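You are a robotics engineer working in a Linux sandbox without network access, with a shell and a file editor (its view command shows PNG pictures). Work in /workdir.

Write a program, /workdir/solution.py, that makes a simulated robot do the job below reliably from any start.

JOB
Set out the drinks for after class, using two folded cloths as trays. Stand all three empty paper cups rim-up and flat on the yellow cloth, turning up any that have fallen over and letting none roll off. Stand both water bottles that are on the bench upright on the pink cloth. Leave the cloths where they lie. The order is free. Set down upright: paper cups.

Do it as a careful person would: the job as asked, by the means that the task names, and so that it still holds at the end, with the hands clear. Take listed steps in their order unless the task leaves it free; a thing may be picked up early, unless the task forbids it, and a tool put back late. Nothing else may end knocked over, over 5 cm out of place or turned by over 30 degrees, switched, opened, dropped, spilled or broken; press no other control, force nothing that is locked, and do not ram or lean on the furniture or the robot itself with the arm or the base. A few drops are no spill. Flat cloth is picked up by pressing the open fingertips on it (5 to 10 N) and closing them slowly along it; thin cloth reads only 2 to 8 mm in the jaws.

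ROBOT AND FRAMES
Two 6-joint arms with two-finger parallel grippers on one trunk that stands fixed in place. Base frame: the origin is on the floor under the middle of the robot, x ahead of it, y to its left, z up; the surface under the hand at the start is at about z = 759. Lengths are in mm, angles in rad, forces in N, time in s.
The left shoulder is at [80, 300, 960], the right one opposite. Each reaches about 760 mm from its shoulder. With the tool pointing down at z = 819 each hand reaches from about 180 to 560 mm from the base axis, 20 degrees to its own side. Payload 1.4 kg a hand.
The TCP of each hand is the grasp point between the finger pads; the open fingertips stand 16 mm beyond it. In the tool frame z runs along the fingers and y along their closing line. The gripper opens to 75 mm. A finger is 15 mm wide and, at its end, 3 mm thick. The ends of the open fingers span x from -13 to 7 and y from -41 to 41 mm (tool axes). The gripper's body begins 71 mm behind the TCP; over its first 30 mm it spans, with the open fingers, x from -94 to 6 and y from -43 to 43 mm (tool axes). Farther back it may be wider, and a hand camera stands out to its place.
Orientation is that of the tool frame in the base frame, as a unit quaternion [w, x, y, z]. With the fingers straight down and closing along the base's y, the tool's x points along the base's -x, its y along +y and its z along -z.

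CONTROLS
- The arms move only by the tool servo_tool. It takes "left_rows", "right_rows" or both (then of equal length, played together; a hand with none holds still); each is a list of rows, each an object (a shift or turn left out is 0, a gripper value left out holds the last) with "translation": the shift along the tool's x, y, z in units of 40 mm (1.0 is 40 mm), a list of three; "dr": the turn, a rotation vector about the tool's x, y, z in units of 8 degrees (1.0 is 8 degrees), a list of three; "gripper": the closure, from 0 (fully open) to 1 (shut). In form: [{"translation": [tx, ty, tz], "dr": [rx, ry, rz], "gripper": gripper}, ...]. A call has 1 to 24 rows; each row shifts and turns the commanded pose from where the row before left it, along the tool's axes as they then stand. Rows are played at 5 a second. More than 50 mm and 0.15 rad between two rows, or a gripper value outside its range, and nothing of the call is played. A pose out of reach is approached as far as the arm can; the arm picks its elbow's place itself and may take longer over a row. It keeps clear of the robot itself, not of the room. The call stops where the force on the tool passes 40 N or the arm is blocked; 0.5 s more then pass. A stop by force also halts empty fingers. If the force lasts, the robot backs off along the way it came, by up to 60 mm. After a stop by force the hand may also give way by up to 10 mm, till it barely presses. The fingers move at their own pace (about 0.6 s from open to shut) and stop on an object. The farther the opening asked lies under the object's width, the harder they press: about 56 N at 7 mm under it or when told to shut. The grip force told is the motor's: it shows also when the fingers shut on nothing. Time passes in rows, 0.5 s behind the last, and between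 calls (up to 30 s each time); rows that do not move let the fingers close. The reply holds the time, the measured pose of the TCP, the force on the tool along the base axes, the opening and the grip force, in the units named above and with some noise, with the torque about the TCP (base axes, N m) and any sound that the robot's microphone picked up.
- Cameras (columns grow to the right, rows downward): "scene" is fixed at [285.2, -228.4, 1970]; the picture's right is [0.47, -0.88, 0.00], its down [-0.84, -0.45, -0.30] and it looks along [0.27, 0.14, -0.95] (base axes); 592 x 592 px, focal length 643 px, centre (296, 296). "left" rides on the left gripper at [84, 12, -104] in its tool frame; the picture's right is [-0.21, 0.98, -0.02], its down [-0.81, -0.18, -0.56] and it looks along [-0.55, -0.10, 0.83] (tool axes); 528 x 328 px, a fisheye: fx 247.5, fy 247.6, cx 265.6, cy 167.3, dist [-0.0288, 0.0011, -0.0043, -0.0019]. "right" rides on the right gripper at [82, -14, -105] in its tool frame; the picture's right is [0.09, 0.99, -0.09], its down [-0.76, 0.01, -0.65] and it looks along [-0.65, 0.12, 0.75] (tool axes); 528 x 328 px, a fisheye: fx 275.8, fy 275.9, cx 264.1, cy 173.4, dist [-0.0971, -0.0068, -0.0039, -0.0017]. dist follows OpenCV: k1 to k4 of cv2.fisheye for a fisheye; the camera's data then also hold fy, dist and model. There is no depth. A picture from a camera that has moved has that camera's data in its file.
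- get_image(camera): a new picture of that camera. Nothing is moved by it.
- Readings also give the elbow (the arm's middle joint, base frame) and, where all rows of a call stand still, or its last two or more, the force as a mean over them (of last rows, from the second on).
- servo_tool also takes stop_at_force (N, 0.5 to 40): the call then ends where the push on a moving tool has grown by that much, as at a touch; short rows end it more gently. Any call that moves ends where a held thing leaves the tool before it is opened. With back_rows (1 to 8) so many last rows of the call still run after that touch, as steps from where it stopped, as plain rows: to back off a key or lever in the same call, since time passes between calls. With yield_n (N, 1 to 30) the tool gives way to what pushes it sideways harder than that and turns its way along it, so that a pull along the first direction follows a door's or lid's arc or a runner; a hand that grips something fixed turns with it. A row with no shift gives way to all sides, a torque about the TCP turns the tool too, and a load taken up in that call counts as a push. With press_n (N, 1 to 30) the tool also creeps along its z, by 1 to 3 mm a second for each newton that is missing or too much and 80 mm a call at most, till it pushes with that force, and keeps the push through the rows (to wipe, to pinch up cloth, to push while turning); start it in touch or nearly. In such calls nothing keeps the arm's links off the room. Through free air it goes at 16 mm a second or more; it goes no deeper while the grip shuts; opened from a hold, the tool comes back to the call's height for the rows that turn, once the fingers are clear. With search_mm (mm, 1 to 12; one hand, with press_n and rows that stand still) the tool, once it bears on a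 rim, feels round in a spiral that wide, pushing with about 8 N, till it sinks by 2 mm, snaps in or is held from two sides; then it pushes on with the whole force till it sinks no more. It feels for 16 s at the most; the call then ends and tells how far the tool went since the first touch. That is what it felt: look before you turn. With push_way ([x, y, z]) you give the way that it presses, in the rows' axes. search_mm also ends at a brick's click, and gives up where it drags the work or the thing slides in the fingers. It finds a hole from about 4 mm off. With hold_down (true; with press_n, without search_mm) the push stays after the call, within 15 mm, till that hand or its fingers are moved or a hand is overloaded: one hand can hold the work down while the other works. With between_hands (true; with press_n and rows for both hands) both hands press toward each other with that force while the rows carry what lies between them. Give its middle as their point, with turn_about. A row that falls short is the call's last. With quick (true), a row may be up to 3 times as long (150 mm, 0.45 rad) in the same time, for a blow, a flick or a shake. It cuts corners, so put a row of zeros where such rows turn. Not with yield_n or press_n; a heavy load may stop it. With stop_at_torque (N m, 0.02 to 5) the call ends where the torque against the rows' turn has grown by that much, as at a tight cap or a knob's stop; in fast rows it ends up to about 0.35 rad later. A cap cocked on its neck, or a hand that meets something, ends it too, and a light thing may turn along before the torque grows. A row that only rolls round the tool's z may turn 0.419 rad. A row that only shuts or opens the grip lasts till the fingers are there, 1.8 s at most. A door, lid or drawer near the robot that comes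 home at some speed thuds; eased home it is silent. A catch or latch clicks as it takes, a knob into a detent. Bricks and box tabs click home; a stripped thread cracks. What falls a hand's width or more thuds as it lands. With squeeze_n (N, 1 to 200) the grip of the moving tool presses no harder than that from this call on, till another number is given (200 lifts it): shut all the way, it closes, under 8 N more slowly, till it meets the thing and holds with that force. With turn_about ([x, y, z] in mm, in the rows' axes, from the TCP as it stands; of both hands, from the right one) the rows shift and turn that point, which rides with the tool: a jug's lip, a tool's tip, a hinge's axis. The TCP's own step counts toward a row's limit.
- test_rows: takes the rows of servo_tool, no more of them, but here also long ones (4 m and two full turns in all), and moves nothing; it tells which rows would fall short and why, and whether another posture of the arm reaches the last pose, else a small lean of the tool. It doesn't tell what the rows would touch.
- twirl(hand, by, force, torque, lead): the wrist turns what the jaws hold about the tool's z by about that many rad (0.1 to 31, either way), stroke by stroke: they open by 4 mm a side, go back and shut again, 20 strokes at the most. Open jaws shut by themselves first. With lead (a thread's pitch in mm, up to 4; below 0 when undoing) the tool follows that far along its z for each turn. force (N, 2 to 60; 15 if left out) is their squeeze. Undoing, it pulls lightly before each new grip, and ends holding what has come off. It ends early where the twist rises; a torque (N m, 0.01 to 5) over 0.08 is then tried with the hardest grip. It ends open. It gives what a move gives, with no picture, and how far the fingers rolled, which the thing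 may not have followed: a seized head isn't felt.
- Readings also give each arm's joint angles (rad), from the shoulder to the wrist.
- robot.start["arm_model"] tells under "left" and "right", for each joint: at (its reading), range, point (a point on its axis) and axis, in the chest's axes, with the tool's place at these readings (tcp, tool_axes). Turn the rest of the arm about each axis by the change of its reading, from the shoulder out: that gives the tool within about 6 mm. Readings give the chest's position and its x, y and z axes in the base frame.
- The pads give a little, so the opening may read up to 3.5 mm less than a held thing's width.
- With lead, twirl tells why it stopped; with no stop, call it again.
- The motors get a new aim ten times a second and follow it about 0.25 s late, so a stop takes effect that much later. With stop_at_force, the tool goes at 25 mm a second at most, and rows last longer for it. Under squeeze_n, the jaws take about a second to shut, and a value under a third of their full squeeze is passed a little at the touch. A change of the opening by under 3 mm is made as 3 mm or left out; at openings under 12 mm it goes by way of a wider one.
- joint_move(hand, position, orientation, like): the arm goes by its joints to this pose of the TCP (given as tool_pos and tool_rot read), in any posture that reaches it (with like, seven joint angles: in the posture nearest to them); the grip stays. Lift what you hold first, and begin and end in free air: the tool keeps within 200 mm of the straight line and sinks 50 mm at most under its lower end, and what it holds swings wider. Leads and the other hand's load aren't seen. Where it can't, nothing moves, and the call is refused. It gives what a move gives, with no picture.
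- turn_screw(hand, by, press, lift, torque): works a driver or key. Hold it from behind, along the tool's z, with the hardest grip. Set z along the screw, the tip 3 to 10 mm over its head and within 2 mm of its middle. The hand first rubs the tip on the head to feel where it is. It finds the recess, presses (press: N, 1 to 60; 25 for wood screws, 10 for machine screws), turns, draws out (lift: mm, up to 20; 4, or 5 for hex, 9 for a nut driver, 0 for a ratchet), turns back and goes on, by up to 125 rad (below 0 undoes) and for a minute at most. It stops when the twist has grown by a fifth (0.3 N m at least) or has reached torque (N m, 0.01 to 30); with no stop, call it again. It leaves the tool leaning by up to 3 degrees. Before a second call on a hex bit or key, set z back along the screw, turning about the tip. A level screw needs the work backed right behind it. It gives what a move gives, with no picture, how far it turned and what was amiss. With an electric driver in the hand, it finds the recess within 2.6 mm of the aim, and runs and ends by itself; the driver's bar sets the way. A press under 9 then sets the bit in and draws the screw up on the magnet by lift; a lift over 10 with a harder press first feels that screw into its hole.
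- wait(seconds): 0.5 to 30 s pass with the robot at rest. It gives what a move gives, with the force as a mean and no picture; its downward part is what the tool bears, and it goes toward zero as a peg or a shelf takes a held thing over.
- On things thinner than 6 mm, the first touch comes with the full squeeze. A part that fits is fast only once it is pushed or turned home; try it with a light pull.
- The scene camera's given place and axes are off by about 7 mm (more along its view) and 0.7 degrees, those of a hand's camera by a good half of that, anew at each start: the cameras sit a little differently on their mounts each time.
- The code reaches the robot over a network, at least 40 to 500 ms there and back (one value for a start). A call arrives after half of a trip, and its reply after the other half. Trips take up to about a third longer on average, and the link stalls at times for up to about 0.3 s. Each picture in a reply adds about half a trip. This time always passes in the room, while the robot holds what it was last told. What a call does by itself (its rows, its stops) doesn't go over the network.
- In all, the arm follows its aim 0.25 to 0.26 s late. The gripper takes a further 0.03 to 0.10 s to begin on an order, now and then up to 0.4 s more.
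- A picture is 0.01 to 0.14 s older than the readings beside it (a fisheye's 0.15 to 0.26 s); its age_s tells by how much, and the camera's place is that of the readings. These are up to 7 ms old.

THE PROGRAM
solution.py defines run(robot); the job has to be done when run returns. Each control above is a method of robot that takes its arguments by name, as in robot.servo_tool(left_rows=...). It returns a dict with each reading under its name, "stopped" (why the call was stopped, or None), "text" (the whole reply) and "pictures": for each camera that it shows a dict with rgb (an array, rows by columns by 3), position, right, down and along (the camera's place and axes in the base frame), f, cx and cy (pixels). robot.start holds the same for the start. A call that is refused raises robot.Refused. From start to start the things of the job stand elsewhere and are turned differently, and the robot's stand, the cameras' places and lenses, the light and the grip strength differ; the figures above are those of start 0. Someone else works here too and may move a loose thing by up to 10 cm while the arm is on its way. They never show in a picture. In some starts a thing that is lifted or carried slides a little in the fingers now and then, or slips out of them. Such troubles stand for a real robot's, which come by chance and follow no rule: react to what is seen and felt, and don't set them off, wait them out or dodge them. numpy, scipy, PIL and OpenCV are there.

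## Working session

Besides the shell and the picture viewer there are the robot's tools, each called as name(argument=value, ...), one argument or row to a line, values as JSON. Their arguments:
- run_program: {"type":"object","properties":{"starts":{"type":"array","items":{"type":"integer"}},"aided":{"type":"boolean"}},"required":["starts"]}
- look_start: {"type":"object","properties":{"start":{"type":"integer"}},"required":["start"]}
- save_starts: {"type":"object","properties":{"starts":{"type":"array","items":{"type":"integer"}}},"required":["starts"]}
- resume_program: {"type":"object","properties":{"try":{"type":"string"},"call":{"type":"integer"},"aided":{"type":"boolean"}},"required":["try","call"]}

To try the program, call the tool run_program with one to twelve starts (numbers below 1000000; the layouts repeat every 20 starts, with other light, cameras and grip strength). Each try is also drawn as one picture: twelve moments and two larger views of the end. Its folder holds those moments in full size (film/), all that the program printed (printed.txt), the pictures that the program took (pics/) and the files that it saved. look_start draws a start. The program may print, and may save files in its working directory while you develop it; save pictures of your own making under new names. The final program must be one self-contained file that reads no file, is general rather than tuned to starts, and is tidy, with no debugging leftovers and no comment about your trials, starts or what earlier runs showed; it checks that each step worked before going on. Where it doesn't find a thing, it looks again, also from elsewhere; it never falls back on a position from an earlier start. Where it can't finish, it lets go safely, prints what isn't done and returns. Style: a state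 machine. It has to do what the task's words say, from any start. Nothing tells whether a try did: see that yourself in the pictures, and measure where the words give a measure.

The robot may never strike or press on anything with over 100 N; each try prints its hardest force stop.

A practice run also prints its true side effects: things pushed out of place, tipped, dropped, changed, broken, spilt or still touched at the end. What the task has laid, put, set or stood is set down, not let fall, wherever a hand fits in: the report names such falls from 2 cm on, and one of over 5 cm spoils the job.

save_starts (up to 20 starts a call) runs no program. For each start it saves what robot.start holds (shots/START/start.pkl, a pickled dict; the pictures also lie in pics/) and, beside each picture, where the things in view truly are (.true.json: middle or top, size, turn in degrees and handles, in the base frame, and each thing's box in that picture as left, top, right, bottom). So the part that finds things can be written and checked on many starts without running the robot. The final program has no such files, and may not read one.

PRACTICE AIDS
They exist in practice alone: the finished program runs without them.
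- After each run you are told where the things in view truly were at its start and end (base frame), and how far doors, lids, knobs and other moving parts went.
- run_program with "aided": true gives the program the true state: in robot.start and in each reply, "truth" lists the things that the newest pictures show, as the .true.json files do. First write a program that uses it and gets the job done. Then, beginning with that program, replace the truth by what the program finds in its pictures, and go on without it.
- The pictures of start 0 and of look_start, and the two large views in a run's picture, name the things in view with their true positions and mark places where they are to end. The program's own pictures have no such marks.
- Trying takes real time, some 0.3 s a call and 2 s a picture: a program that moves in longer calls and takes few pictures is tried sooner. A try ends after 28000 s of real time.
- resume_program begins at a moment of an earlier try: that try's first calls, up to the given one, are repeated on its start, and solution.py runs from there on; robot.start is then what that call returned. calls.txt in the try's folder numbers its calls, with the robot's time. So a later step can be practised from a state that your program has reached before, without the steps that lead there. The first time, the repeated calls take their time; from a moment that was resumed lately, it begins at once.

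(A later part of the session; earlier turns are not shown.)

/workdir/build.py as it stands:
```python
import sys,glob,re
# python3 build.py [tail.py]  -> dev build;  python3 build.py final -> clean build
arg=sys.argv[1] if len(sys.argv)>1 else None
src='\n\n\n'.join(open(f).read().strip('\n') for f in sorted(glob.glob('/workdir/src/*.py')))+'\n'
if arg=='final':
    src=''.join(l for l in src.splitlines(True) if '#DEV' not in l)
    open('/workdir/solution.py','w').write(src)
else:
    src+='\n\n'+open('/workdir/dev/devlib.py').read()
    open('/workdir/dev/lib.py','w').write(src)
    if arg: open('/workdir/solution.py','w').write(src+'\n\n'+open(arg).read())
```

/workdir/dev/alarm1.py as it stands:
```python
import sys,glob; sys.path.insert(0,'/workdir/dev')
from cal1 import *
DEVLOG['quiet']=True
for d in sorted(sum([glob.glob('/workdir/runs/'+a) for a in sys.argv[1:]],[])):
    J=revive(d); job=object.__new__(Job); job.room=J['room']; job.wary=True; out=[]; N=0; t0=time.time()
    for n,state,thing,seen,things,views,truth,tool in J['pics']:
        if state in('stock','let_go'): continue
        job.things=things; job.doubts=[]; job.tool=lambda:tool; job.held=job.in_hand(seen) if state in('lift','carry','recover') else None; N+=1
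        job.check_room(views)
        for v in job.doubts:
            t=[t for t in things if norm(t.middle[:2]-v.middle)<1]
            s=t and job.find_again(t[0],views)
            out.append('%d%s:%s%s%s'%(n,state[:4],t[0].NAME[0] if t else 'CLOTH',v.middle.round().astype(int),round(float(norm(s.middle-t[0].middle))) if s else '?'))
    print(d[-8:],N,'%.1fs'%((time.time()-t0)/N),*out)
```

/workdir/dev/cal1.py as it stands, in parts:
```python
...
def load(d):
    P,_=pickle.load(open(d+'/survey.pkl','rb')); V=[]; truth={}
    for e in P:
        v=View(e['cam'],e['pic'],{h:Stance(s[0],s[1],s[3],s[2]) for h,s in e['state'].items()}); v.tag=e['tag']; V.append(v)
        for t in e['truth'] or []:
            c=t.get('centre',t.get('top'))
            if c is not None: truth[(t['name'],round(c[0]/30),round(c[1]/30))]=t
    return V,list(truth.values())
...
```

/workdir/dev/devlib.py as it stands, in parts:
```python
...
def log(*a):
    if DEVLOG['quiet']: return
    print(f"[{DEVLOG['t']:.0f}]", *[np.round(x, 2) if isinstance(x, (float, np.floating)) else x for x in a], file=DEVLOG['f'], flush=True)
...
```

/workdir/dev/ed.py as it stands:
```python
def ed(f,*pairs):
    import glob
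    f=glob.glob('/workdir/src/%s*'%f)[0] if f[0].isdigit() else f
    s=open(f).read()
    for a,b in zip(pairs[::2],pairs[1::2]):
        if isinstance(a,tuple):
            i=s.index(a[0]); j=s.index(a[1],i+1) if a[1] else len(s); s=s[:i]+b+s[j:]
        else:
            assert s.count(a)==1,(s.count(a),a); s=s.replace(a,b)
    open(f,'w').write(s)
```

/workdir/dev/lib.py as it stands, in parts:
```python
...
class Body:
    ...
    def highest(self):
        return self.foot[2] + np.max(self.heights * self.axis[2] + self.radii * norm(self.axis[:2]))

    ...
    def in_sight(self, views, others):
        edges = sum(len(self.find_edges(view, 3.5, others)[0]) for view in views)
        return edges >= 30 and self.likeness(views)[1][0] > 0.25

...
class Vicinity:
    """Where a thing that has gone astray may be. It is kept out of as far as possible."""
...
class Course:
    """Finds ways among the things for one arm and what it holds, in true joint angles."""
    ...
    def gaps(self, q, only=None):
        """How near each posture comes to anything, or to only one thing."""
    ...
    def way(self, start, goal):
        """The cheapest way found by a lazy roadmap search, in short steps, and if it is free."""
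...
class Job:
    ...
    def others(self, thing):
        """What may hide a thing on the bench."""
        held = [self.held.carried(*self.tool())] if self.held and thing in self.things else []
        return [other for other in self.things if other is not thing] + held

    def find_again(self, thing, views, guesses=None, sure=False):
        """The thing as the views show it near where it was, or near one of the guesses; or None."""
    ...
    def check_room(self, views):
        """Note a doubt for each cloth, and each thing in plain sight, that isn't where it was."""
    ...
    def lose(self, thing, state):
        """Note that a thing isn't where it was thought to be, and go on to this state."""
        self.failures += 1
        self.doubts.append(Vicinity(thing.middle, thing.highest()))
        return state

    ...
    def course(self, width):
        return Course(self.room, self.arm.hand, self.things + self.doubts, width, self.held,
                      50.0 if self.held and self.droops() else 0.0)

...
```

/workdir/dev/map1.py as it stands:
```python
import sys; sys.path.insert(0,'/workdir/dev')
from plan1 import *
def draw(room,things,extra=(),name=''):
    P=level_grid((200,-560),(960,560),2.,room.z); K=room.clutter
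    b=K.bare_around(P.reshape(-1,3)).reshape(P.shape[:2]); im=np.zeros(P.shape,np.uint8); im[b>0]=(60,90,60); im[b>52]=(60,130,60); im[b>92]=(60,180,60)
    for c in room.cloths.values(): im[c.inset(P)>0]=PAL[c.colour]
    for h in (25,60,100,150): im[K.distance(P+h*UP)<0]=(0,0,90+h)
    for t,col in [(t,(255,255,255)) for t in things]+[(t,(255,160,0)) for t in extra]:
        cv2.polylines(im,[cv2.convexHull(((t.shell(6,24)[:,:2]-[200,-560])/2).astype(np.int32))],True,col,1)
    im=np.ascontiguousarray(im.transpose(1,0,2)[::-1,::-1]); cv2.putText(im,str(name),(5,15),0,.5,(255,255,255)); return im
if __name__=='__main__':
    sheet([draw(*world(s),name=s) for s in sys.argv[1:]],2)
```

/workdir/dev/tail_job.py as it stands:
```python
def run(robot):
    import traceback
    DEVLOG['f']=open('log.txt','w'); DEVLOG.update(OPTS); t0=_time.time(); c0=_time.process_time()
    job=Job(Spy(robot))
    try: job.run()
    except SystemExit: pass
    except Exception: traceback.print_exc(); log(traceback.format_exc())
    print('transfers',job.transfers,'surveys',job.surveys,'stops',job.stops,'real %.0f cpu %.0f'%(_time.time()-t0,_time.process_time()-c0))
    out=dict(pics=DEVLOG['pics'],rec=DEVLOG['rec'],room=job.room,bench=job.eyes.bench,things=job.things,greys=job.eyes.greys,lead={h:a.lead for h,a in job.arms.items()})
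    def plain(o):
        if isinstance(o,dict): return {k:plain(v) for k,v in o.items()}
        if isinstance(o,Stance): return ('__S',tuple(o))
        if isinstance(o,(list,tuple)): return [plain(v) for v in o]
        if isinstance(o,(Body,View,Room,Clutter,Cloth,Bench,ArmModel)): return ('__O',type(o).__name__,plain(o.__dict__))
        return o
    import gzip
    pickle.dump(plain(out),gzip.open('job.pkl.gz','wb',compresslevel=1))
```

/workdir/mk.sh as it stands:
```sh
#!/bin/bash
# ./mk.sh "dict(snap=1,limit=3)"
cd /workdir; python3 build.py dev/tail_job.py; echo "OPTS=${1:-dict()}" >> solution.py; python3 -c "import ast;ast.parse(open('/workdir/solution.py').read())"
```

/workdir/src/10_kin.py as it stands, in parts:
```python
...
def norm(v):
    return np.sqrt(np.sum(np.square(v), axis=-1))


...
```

```bash
cd /workdir && cat src/30_view.py src/40_bench.py
```

```text
# ----------------------------------------------------------------- pictures

HIDDEN, DARK, WHITE, KRAFT, BLUE, YELLOW, PINK, MOTLEY = range(8)


class View:
    """One picture, with its lens, its place and the arms as they stood."""

    def __init__(self, camera, picture, stances):
        self.camera, self.stances = camera, stances
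        self.rgb = np.ascontiguousarray(picture["rgb"], np.uint8)
        self.size = np.array(self.rgb.shape[1::-1])
        self.f = np.array([picture["f"], picture.get("fy", picture["f"])], float)
        self.dist = picture.get("dist")
        self.c = np.array([picture["cx"], picture["cy"]]) - (0.5 if self.dist is None else 0.0)
        self.p = np.array(picture["position"], float)
        self.R = Rotation.from_matrix(
            np.column_stack([picture["right"], picture["down"], picture["along"]])).as_matrix()
        if camera in HANDS:
            p, R = fk(camera, stances[camera].q)
            self.mount = R.T @ (self.p - p), R.T @ self.R
        self.grey = cv2.cvtColor(self.rgb, cv2.COLOR_RGB2GRAY)
        smooth = cv2.medianBlur(self.rgb, 11).astype(int)
        light, tint = smooth.max(2), np.ptp(smooth, axis=2)
        self.plain = ((light > 12) & (light < 135) & (tint < 45)).astype(np.uint8)

    def bent(self, angle):
        k, t = self.dist, angle * angle
        return angle * (1 + t * (k[0] + t * (k[1] + t * (k[2] + t * k[3]))))

    def project(self, points):
        v = (points - self.p) @ self.R
        if self.dist is None:
            return v[..., :2] / np.maximum(v[..., 2:], 1.0) * self.f + self.c
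        r = np.maximum(np.hypot(v[..., 0], v[..., 1]), 1e-9)
        angle = np.arctan2(r, v[..., 2])
        out = self.bent(np.minimum(angle, 1.25)) + 3 * np.maximum(angle - 1.25, 0)
        return v[..., :2] * (out / r)[..., None] * self.f + self.c

    def rays(self, uv):
        m = (uv - self.c) / self.f
        if self.dist is None:
            return unit(np.concatenate([m, np.ones_like(m[..., :1])], -1)) @ self.R.T
        table = np.linspace(0, 1.25, 400)
        angle = np.interp(norm(m), self.bent(table), table)[..., None]
        return np.concatenate([unit(m) * np.sin(angle), np.cos(angle)], -1) @ self.R.T

    def on_level(self, uv, z):
        """Where the rays through these pixels come down to height z."""
        d = self.rays(uv)
        return self.p + d * ((z - self.p[2]) / np.minimum(d[..., 2:], -1e-3))

    def disc(self, mask, centre, radius):
        """Paint what a ball covers."""
        sight = centre - self.p
        if norm(sight) > 1.1 * radius and unit(sight) @ self.R[:, 2] > 0.1:
            rim = ring(12) @ frame_along(unit(sight)).T * radius / np.sqrt(
                1 - (radius / norm(sight)) ** 2)
            self.hull(mask, centre + rim)

    def hull(self, mask, points, value=1):
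        corners = np.clip(self.project(points), -2000, 2000) * 8
        cv2.fillConvexPoly(mask, cv2.convexHull(corners.astype(np.int32)), value, shift=3)

    def hide_robot(self, models):
        """Mark as clear the pixels that show neither the arms nor the lens's black corners."""
        mask = np.zeros(self.grey.shape, np.uint8)
        for hand, stance in self.stances.items():
            model = models[hand]
            places, R = model.links(stance.q, stance.load, stance.play)
            p = places[-1]
            if hand == self.camera:
                p, R = self.tool(model)
                for y in (-48, -24, 0, 24):
                    palm = itertools.product((-90, -40, 6), (y, y + 24), (-68, -100))
                    self.hull(mask, p + np.array(list(palm)) @ R.T)
            else:
                for ball in hand_balls(model.mount[0]):
                    self.disc(mask, p + R @ ball[:3], ball[3] + 6)
            for centre, radius in zip(*arm_balls(places)):
                self.disc(mask, centre, radius + 8)
            for t in np.linspace(0, 1, 6):
                self.disc(mask, places[0] + t * (places[1] - places[0]), 55)
            for side in (-1, 1):
                sections = finger_sections(stance.width, side)
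                for pair in zip(sections, sections[1:]):
                    self.hull(mask, p + np.vstack(pair) @ R.T)
        if self.dist is not None:
            dark = (cv2.blur(self.grey, (3, 3)) < 10).astype(np.uint8)
            mask |= cv2.morphologyEx(dark, cv2.MORPH_OPEN, np.ones((5, 5), np.uint8))
        self.clear = 1 - cv2.dilate(mask, np.ones((5, 5), np.uint8))

    def bench_colour(self, z):
        """The middling colour of the plain pixels that lie where the bench should be."""
        x, y = np.meshgrid(np.arange(300, 900, 12.0), np.arange(-600, 600, 12.0))
        uv = self.project(np.dstack([x, y, np.full(x.shape, z)]))
        plain = self.at(self.plain & self.clear, uv) > 0
        return np.median(self.at(self.rgb, uv)[plain], axis=0) if plain.sum() > 50 else None

    def classify(self, grey, z):
        """Name each pixel's colour, given what the grey bench looks like to this camera."""
        own = self.bench_colour(z)
        gain = 1.0 if own is None else np.clip(own.sum() / grey.sum(), 0.6, 1.3)
        smooth = cv2.GaussianBlur(self.rgb.astype(np.float32), (0, 0), 0.8)
        r, g, b = np.moveaxis(np.log((smooth + 3) / (gain * grey + 3)), 2, 0)
        red, green, warm, light = r - g, g - b, r - b, (r + g + b) / 3
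        self.tone = (np.dstack([0.6 + 0 * warm, warm - 0.12, red - green])
                     * np.exp(light)[..., None]).astype(np.float32)
        self.colours = np.select(
            [self.clear == 0,
             (green > 0.36) & (red < 0.42 * green) & (red > -0.05) & (light > -0.3),
             (red > 0.18) & (red < 0.52) & (np.abs(green + 0.07) < 0.15) & (light > 0),
             (warm > 0.3) & (red > 0.42 * green) & (red < 1.5 * green + 0.05) & (light > -0.7),
             (red < -0.1) & (green < -0.17) & (light > -0.4),
             (np.abs(red - green) > 0.25) | (warm > 0.3),
             light > np.interp(warm, [0.03, 0.1], [0.55, 0.12])],
            [HIDDEN, YELLOW, PINK, KRAFT, BLUE, MOTLEY, WHITE], DARK).astype(np.uint8)

    def at(self, image, uv):
        """The nearest pixels of an image of this view; zero beyond its borders."""
        u, v = np.moveaxis(np.rint(uv).astype(int), -1, 0)
        inside = (u >= 0) & (v >= 0) & (u < self.size[0]) & (v < self.size[1])
        values = image[v * inside, u * inside]
        values[~inside] = 0
        return values

    def tool(self, model):
        """The pose of the tool that carries this camera."""
        p, R = model.true_mount()
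        return self.p - self.R @ R.T @ p, self.R @ R.T

    def move(self, twist):
        self.p, self.R = self.p + twist[:3], rot_exp(twist[3:]) @ self.R
# ------------------------------------------------------------------- bench

class Bench:
    """The bench top as a map of its speckles, on which pictures are located."""

    CORNER, CELL, SHAPE = np.array([200.0, -756.0]), 1.5, (1008, 536)
    PATCH = 20                                           # half a patch, in cells
    JITTER = np.array([0.35] * 3 + [0.07 * DEG] * 3)     # what no arm model explains

    def __init__(self, models, z):
        self.models, self.z = models, z
        self.speckles = self.known = self.agreed = None

    def from_above(self, view):
        """The speckles of a picture laid on the map, and where they are sharp."""
        rows, columns = (np.arange(n // 8) * 8 + 3.5 for n in self.SHAPE)
        xy = self.CORNER + self.CELL * np.stack(np.meshgrid(columns, rows), -1)
        points = np.dstack([xy, np.full(xy.shape[:2], self.z)])
        coarse = norm(points - view.p) ** 2 / (view.f[0] * max(view.p[2] - self.z, 1))
        maps = cv2.resize(np.dstack([view.project(points), coarse]).astype(np.float32),
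                          self.SHAPE[::-1])
        grey = cv2.remap(view.grey, maps[..., :2], None, cv2.INTER_LINEAR)
        valid = cv2.remap(view.plain & view.clear, maps[..., :2], None, cv2.INTER_NEAREST)
        valid[maps[..., 2] > (4.0 if view.camera in HANDS else 9.0)] = 0
        valid = cv2.erode(valid, np.ones((7, 7), np.uint8))
        ground = cv2.medianBlur(grey, 15).astype(np.float32)
        speckles = np.clip((grey - ground) / (ground + 20), -0.1, 0.8)
        _, blob, stats, _ = cv2.connectedComponentsWithStats((speckles > 0.35).astype(np.uint8))
        too_long = stats[:, 2:4].max(1) > 13
        too_long[0] = False
        valid[cv2.dilate(too_long[blob].astype(np.uint8), np.ones((13, 13), np.uint8)) > 0] = 0
        return cv2.GaussianBlur(speckles * valid, (0, 0), 0.9), valid

    def match(self, first, second, reach, most=70):
        """Places of patches on one map, and where they are found on another."""
        (a, a_valid), (b, b_valid), w = first, second, self.PATCH
        step = np.s_[w + reach:-w - reach - 1:16]
        both = cv2.blur((a_valid & b_valid) * np.uint8(255), (2 * w, 2 * w))[step, step]
        spots = np.argwhere(both > 190) * 16 + w + reach
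        found = []
        for y, x in spots[np.random.RandomState(0).permutation(len(spots))[:most]]:
            patch = a[y - w:y + w + 1, x - w:x + w + 1]
            if patch.std() < 0.012:
                continue
            m = w + reach
            fit = cv2.matchTemplate(b[y - m:y + m + 1, x - m:x + m + 1], patch,
                                    cv2.TM_CCOEFF_NORMED)
            _, best, _, (i, j) = cv2.minMaxLoc(fit)
            if best > 0.45 and 0 < i < 2 * reach and 0 < j < 2 * reach:
                found.append([x, y, x + i - reach + vertex(*fit[j, i - 1:i + 2]),
                              y + j - reach + vertex(*fit[j - 1:j + 2, i])])
        found = np.reshape(found, (-1, 2, 2)) * self.CELL + self.CORNER
        if len(found) >= 8 and reach > 4:
            _, agree = cv2.findHomography(found[:, 0], found[:, 1], cv2.RANSAC, 2.5)
            found = found[agree[:, 0] > 0]
        found = np.concatenate([found, np.full((len(found), 2, 1), self.z)], -1)
        return (found[:, 0], found[:, 1]) if len(found) >= 8 else None

    def footprints(self, view, uv):
        """Where pixels lie on the bench, and how that changes as the camera shifts and turns."""
        at = view.on_level(uv, self.z)
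        ray = at - view.p
        slide = np.eye(3)[:2] - (ray[:, :2] / ray[:, 2:])[:, :, None] * UP
        return at[:, :2], np.concatenate([slide, np.cross(ray[:, None], slide)], -1)

    def calibrate(self, views):
        """Find the arms' errors and the bench's height from overlapping pictures."""
        jitter, guess = np.zeros((len(views), 6)), self.z
        self.place(views, jitter)
        for reach, partners, most in ((36, 4, 90), (12, 5, 60), (3, 9, 60)):
            for view in views:
                view.hide_robot(self.models)
            maps = [self.from_above(view) for view in views]
            cover = np.array([valid[::8, ::8].ravel() for _, valid in maps], np.float32)
            overlap = cover @ cover.T
            np.fill_diagonal(overlap, 0)
            pairs = set()
            for i, view in enumerate(views):
                order = np.argsort(-overlap[i])
                across = [j for j in order if views[j].camera != view.camera]
                pairs |= {(min(i, j), max(i, j)) for j in [*order[:partners], *across[:1]]}
            ties = []
            for i, j in sorted(pairs):
                found = self.match(maps[i], maps[j], reach, most)
                if found:
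                    ties.append((i, j, views[i].project(found[0]), views[j].project(found[1])))
            misses = self.adjust(views, ties, jitter, guess, reach * self.CELL / 3)
            log('bundle', reach, len(pairs), len(ties), np.percentile(misses, [50, 90, 100]), self.z)  #DEV
        tied = {k for tie, miss in zip(ties, misses) if miss < 1.0 for k in tie[:2]}
        self.draw([views[k] for k in sorted(tied)])
        self.jit = jitter  #DEV
        return len(tied) / len(views)

    def place(self, views, jitter):
        for view, own in zip(views, jitter):
            view.p, view.R = self.models[view.camera].camera(view.stances[view.camera], view.mount)
            view.move(own * self.JITTER)

    def adjust(self, views, ties, jitter, guess, slack):
        """Gauss-Newton over both arms' errors, each picture's jitter and the height."""
        n, m = len(ArmModel.SPREAD), 6 * len(views)
        block = {"left": np.s_[:n], "right": np.s_[n:2 * n]}
        usual, trust, misses = np.zeros(2 * n + m + 1), np.eye(2 * n + m + 1), []
        for hand, model in self.models.items():
            usual[block[hand]], trust[block[hand], block[hand]] = model.belief
        for scale in np.geomspace(slack, 0.8, 7):
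            slopes = np.zeros((m, 2 * n + m + 1))
            slopes[:, 2 * n:-1] = np.diag(np.tile(self.JITTER, len(views)))
            slopes[2::6, -1] = -15.0
            for k, view in enumerate(views):
                slopes[6 * k:6 * k + 6, block[view.camera]] = self.models[
                    view.camera].camera_slopes(view.stances[view.camera], view.mount)
            H, g, misses = np.zeros((m, m)), np.zeros(m), []
            for i, j, uv_i, uv_j in ties:
                (a, A), (b, B) = self.footprints(views[i], uv_i), self.footprints(views[j], uv_j)
                misses.append(np.median(norm(a - b)))
                weight = 1 / (1 + (norm(a - b) / scale) ** 2)
                J = (np.concatenate([A, -B], -1) * weight[:, None, None]).reshape(-1, 12)
                both = np.r_[6 * i:6 * i + 6, 6 * j:6 * j + 6]
                H[np.ix_(both, both)] += J.T @ J
                g[both] += J.T @ ((a - b) * weight[:, None]).ravel()
            state = np.r_[self.models["left"].state, self.models["right"].state,
                          jitter.ravel(), (self.z - guess) / 15]
            state -= np.linalg.solve(slopes.T @ H @ slopes + trust,
                                     slopes.T @ g + trust @ (state - usual))
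            for hand, model in self.models.items():
                seen = slopes[:, block[hand]] / np.tile(self.JITTER, len(views))[:, None]
                model.state = state[block[hand]]
                model.doubt = np.linalg.inv(model.belief[1] + seen.T @ seen)
            jitter[:], self.z = state[2 * n:-1].reshape(-1, 6), guess + 15 * state[-1]
            self.place(views, jitter)
        return misses

    def locate(self, view):
        """Place a new picture on the map, and learn from it about the arm. True if it fits."""
        model = self.models.get(view.camera)
        if model:
            stance = view.stances[view.camera]
            view.p, view.R = model.camera(stance, view.mount)
            slopes = model.camera_slopes(stance, view.mount)
            model.doubt[:6, :6] += np.diag((0.05 * DEG / model.SPREAD[:6]) ** 2)
            doubt = slopes @ model.doubt @ slopes.T + np.diag(self.JITTER ** 2)
        else:
            doubt = np.diag([10.0] * 3 + [DEG] * 3) ** 2
        view.hide_robot(self.models)
        expected, twist = (view.p, view.R), np.zeros(6)
        for reach in (16 if model else 36, 4):
            found = self.match(self.from_above(view), (self.speckles, self.known), reach, 120)
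            if not found:
                view.p, view.R = expected
                return False
            uv = view.project(found[0])
            for scale in np.geomspace(reach, 0.7, 6):
                at, A = self.footprints(view, uv)
                miss = at - found[1][:, :2]
                weight = 1 / (1 + (norm(miss) / scale) ** 2) / 0.5
                J = (A * weight[:, None, None]).reshape(-1, 6)
                twist -= np.linalg.solve(doubt @ J.T @ J + np.eye(6),
                                         doubt @ J.T @ (miss * weight[:, None]).ravel() + twist)
                view.p, view.R = expected
                view.move(twist)
        log('   locate', view.camera, len(uv), np.median(norm(miss)), twist[:3], twist[3:] / DEG)  #DEV
        if np.median(norm(miss)) > 1.2:
            view.p, view.R = expected
            return False
        if model:
            cross = model.doubt @ slopes.T
            model.state = model.state + cross @ np.linalg.solve(doubt, twist)
            model.doubt -= cross @ np.linalg.solve(doubt + np.linalg.inv(J.T @ J), cross.T)
        return True

    def draw(self, views):
        total, squares, count = np.zeros((3, *self.SHAPE), np.float32)
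        for view in views:
            speckles, valid = self.from_above(view)
            total += speckles
            squares += speckles ** 2
            count += valid
        self.speckles, self.known = total / np.maximum(count, 1), (count > 1).astype(np.uint8)
        shared, own = (cv2.blur(sums, (21, 21)) for sums in (total ** 2 - squares,
                                                             squares * np.maximum(count - 1, 1)))
        self.agreed = cv2.morphologyEx((shared > 0.45 * own + 1e-6).astype(np.uint8), cv2.MORPH_CLOSE,
                                       np.ones((25, 25), np.uint8))

    def proven(self, points):
        """Whether pictures agree on the speckles there, so that it is truly the bench top."""
        cells = (points[..., :2] - self.CORNER) / self.CELL
        return ndimage.map_coordinates(ndimage.binary_fill_holes(self.agreed), np.moveaxis(cells, -1, 0)[::-1], order=0) > 0


def vertex(before, peak, after):
    """Offset of the top of a parabola through three samples."""
    return 0.5 * (before - after) / np.minimum(before - 2 * peak + after, -1e-9)
```

```bash
cd /workdir && python3 - <<'E'
import sys; sys.path.insert(0,'dev')
from ed import ed
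ed('80',('    def check_room(self, views):','        self.doubts += [Vicinity(cloth'),'''    def check_room(self, views):
        """Follow the things in plain sight that have rolled a little. Note a doubt for any other change."""
        if not self.wary:
            return
        for k, thing in enumerate(self.things):
            if not thing.in_sight(views, self.others(thing)):
                continue
            seen = self.find_again(thing, views)
            if not seen or norm(seen.middle - thing.middle) > 24:
                self.doubts.append(Vicinity(thing.middle, thing.highest()))
                log('NOTE doubt', thing.NAME, thing.middle)  #DEV
            elif norm(seen.middle - thing.middle) > (13 if thing.tilt < 0.5 else 6):
                self.things[k] = seen
                log('NOTE shifted', thing.NAME, thing.middle, seen.middle - thing.middle)  #DEV
''',
'''        near = np.argmax(course.gaps(way, only=thing) < 115)
''','''        near, index = np.argmax(course.gaps(way, only=thing) < 115), self.things.index(thing)
''',
'''        seen = self.find_again(thing, views)
        if not seen or norm(seen.middle - thing.middle) > 12 or seen.axis @ thing.axis < 0.98:
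            return self.lose(thing, self.retire)
        self.things[self.things.index(thing)] = seen
''','''        seen = self.find_again(self.things[index], views)
        if not seen or norm(seen.middle - thing.middle) > 12 or seen.axis @ thing.axis < 0.98:
            return self.lose(thing, self.retire)
        self.things[index] = seen
''')
E
./mk.sh "dict(limit=14,stock=1)" && python3 dev/alarm1.py '014_start3' '014_start15' 2>&1 | tail; cat dev/way2.py
```

```text
_start15 28 0.2s
4_start3 29 0.2s 26reac:c[ 658 -146]?
import sys; sys.path.insert(0,'/workdir/dev')
from map1 import *
J=revive('/workdir/runs/014_start11'); room=J['room']; room.clutter.z=room.z
e=[e for e in J['pics'] if e[0]==22][0]; _,_,thing,seen,things,views,_,(p,R)=e
held=seen.carried(-R.T@p,R.T); goal=seen.resting([479.5,475.4],UP,room.cloths[YELLOW].z)
job=object.__new__(Job); job.room=room; job.things=things; job.held=held; job.arm=type('A',(),dict(hand='left'))
g=cup_grips(seen)[0]; job.transfer=Transfer(thing,goal,Hold('left',g,None),None); job.choose_place()
_,grip,frame=job.transfer.place; P,RR=tool_pose(goal,frame,grip); q0,q1=ik('left',p,R),ik('left',P+LIFT*UP,RR); print(q0,q1)
pickle.dump((room,things,held,q0,q1),open('/workdir/worlds/way11.pkl','wb'))
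C=Course(room,'left',things,5,held); C.way(q0,q1)
for name,(a,b) in dict(start=(p,R),goal=(P+LIFT*UP,RR)).items():
    for d in ([0,0,1],[-.4,.25,1]):
        q=ik('left',a+np.arange(0,300,25)[:,None]*d,b); print(name,C.gaps(q).round(),joint_room(q))
N=C.waypoints(q0,q1,300); print(np.sort([C.gaps(C.steps(q0,n)).min() for n in N])[::-15].round(),np.sort([C.gaps(C.steps(q1,n)).min() for n in N])[::-15].round()); print(np.sort(fk('left',N)[0][:,2])[::-15].round())
sheet([draw(room,things,[goal,seen])],1)
```

```bash
cd /workdir && cat > dev/way3.py <<'E'
import sys; sys.path.insert(0,'/workdir/dev')
from map1 import *
room,things,held,q0,q1=pickle.load(open('/workdir/worlds/way11.pkl','rb'))
C=Course(room,'left',things,5,held,0); t=time.time(); w,f=C.way(q0,q1); print(f,time.time()-t,C.gaps(w).round())
E
python3 dev/way3.py
```

```text
[0]    way 234 4 1836.99 [38.45 18.44] 18.44
True 0.7301578521728516 [ 38.  37.  35.  33.  31.  29.  33.  37.  41.  45.  49.  44.  48.  53.  57.  62.  66.  72.  72.  62.  52.  46.  44.  44.  48.  53.  60.  68.  76.  85.  95. 106. 117. 116. 116. 117. 120. 124. 129.
 135. 132. 124. 118. 111. 104.  98.  91.  85.  78.  72.  65.  58.  52.  46.  39.  33.  27.  22.  21.  25.  33.  32.  30.  30.  27.  27.  24.  23.  22.  20.  20.  18.]
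```

```bash
cd /workdir && ./mk.sh "dict(snap=0,limit=14,stock=1)" && df -h . | tail -1 && du -sh runs
```

```text
/dev/vda        252G  6.0G   76G   8% /
4.3G	runs
```

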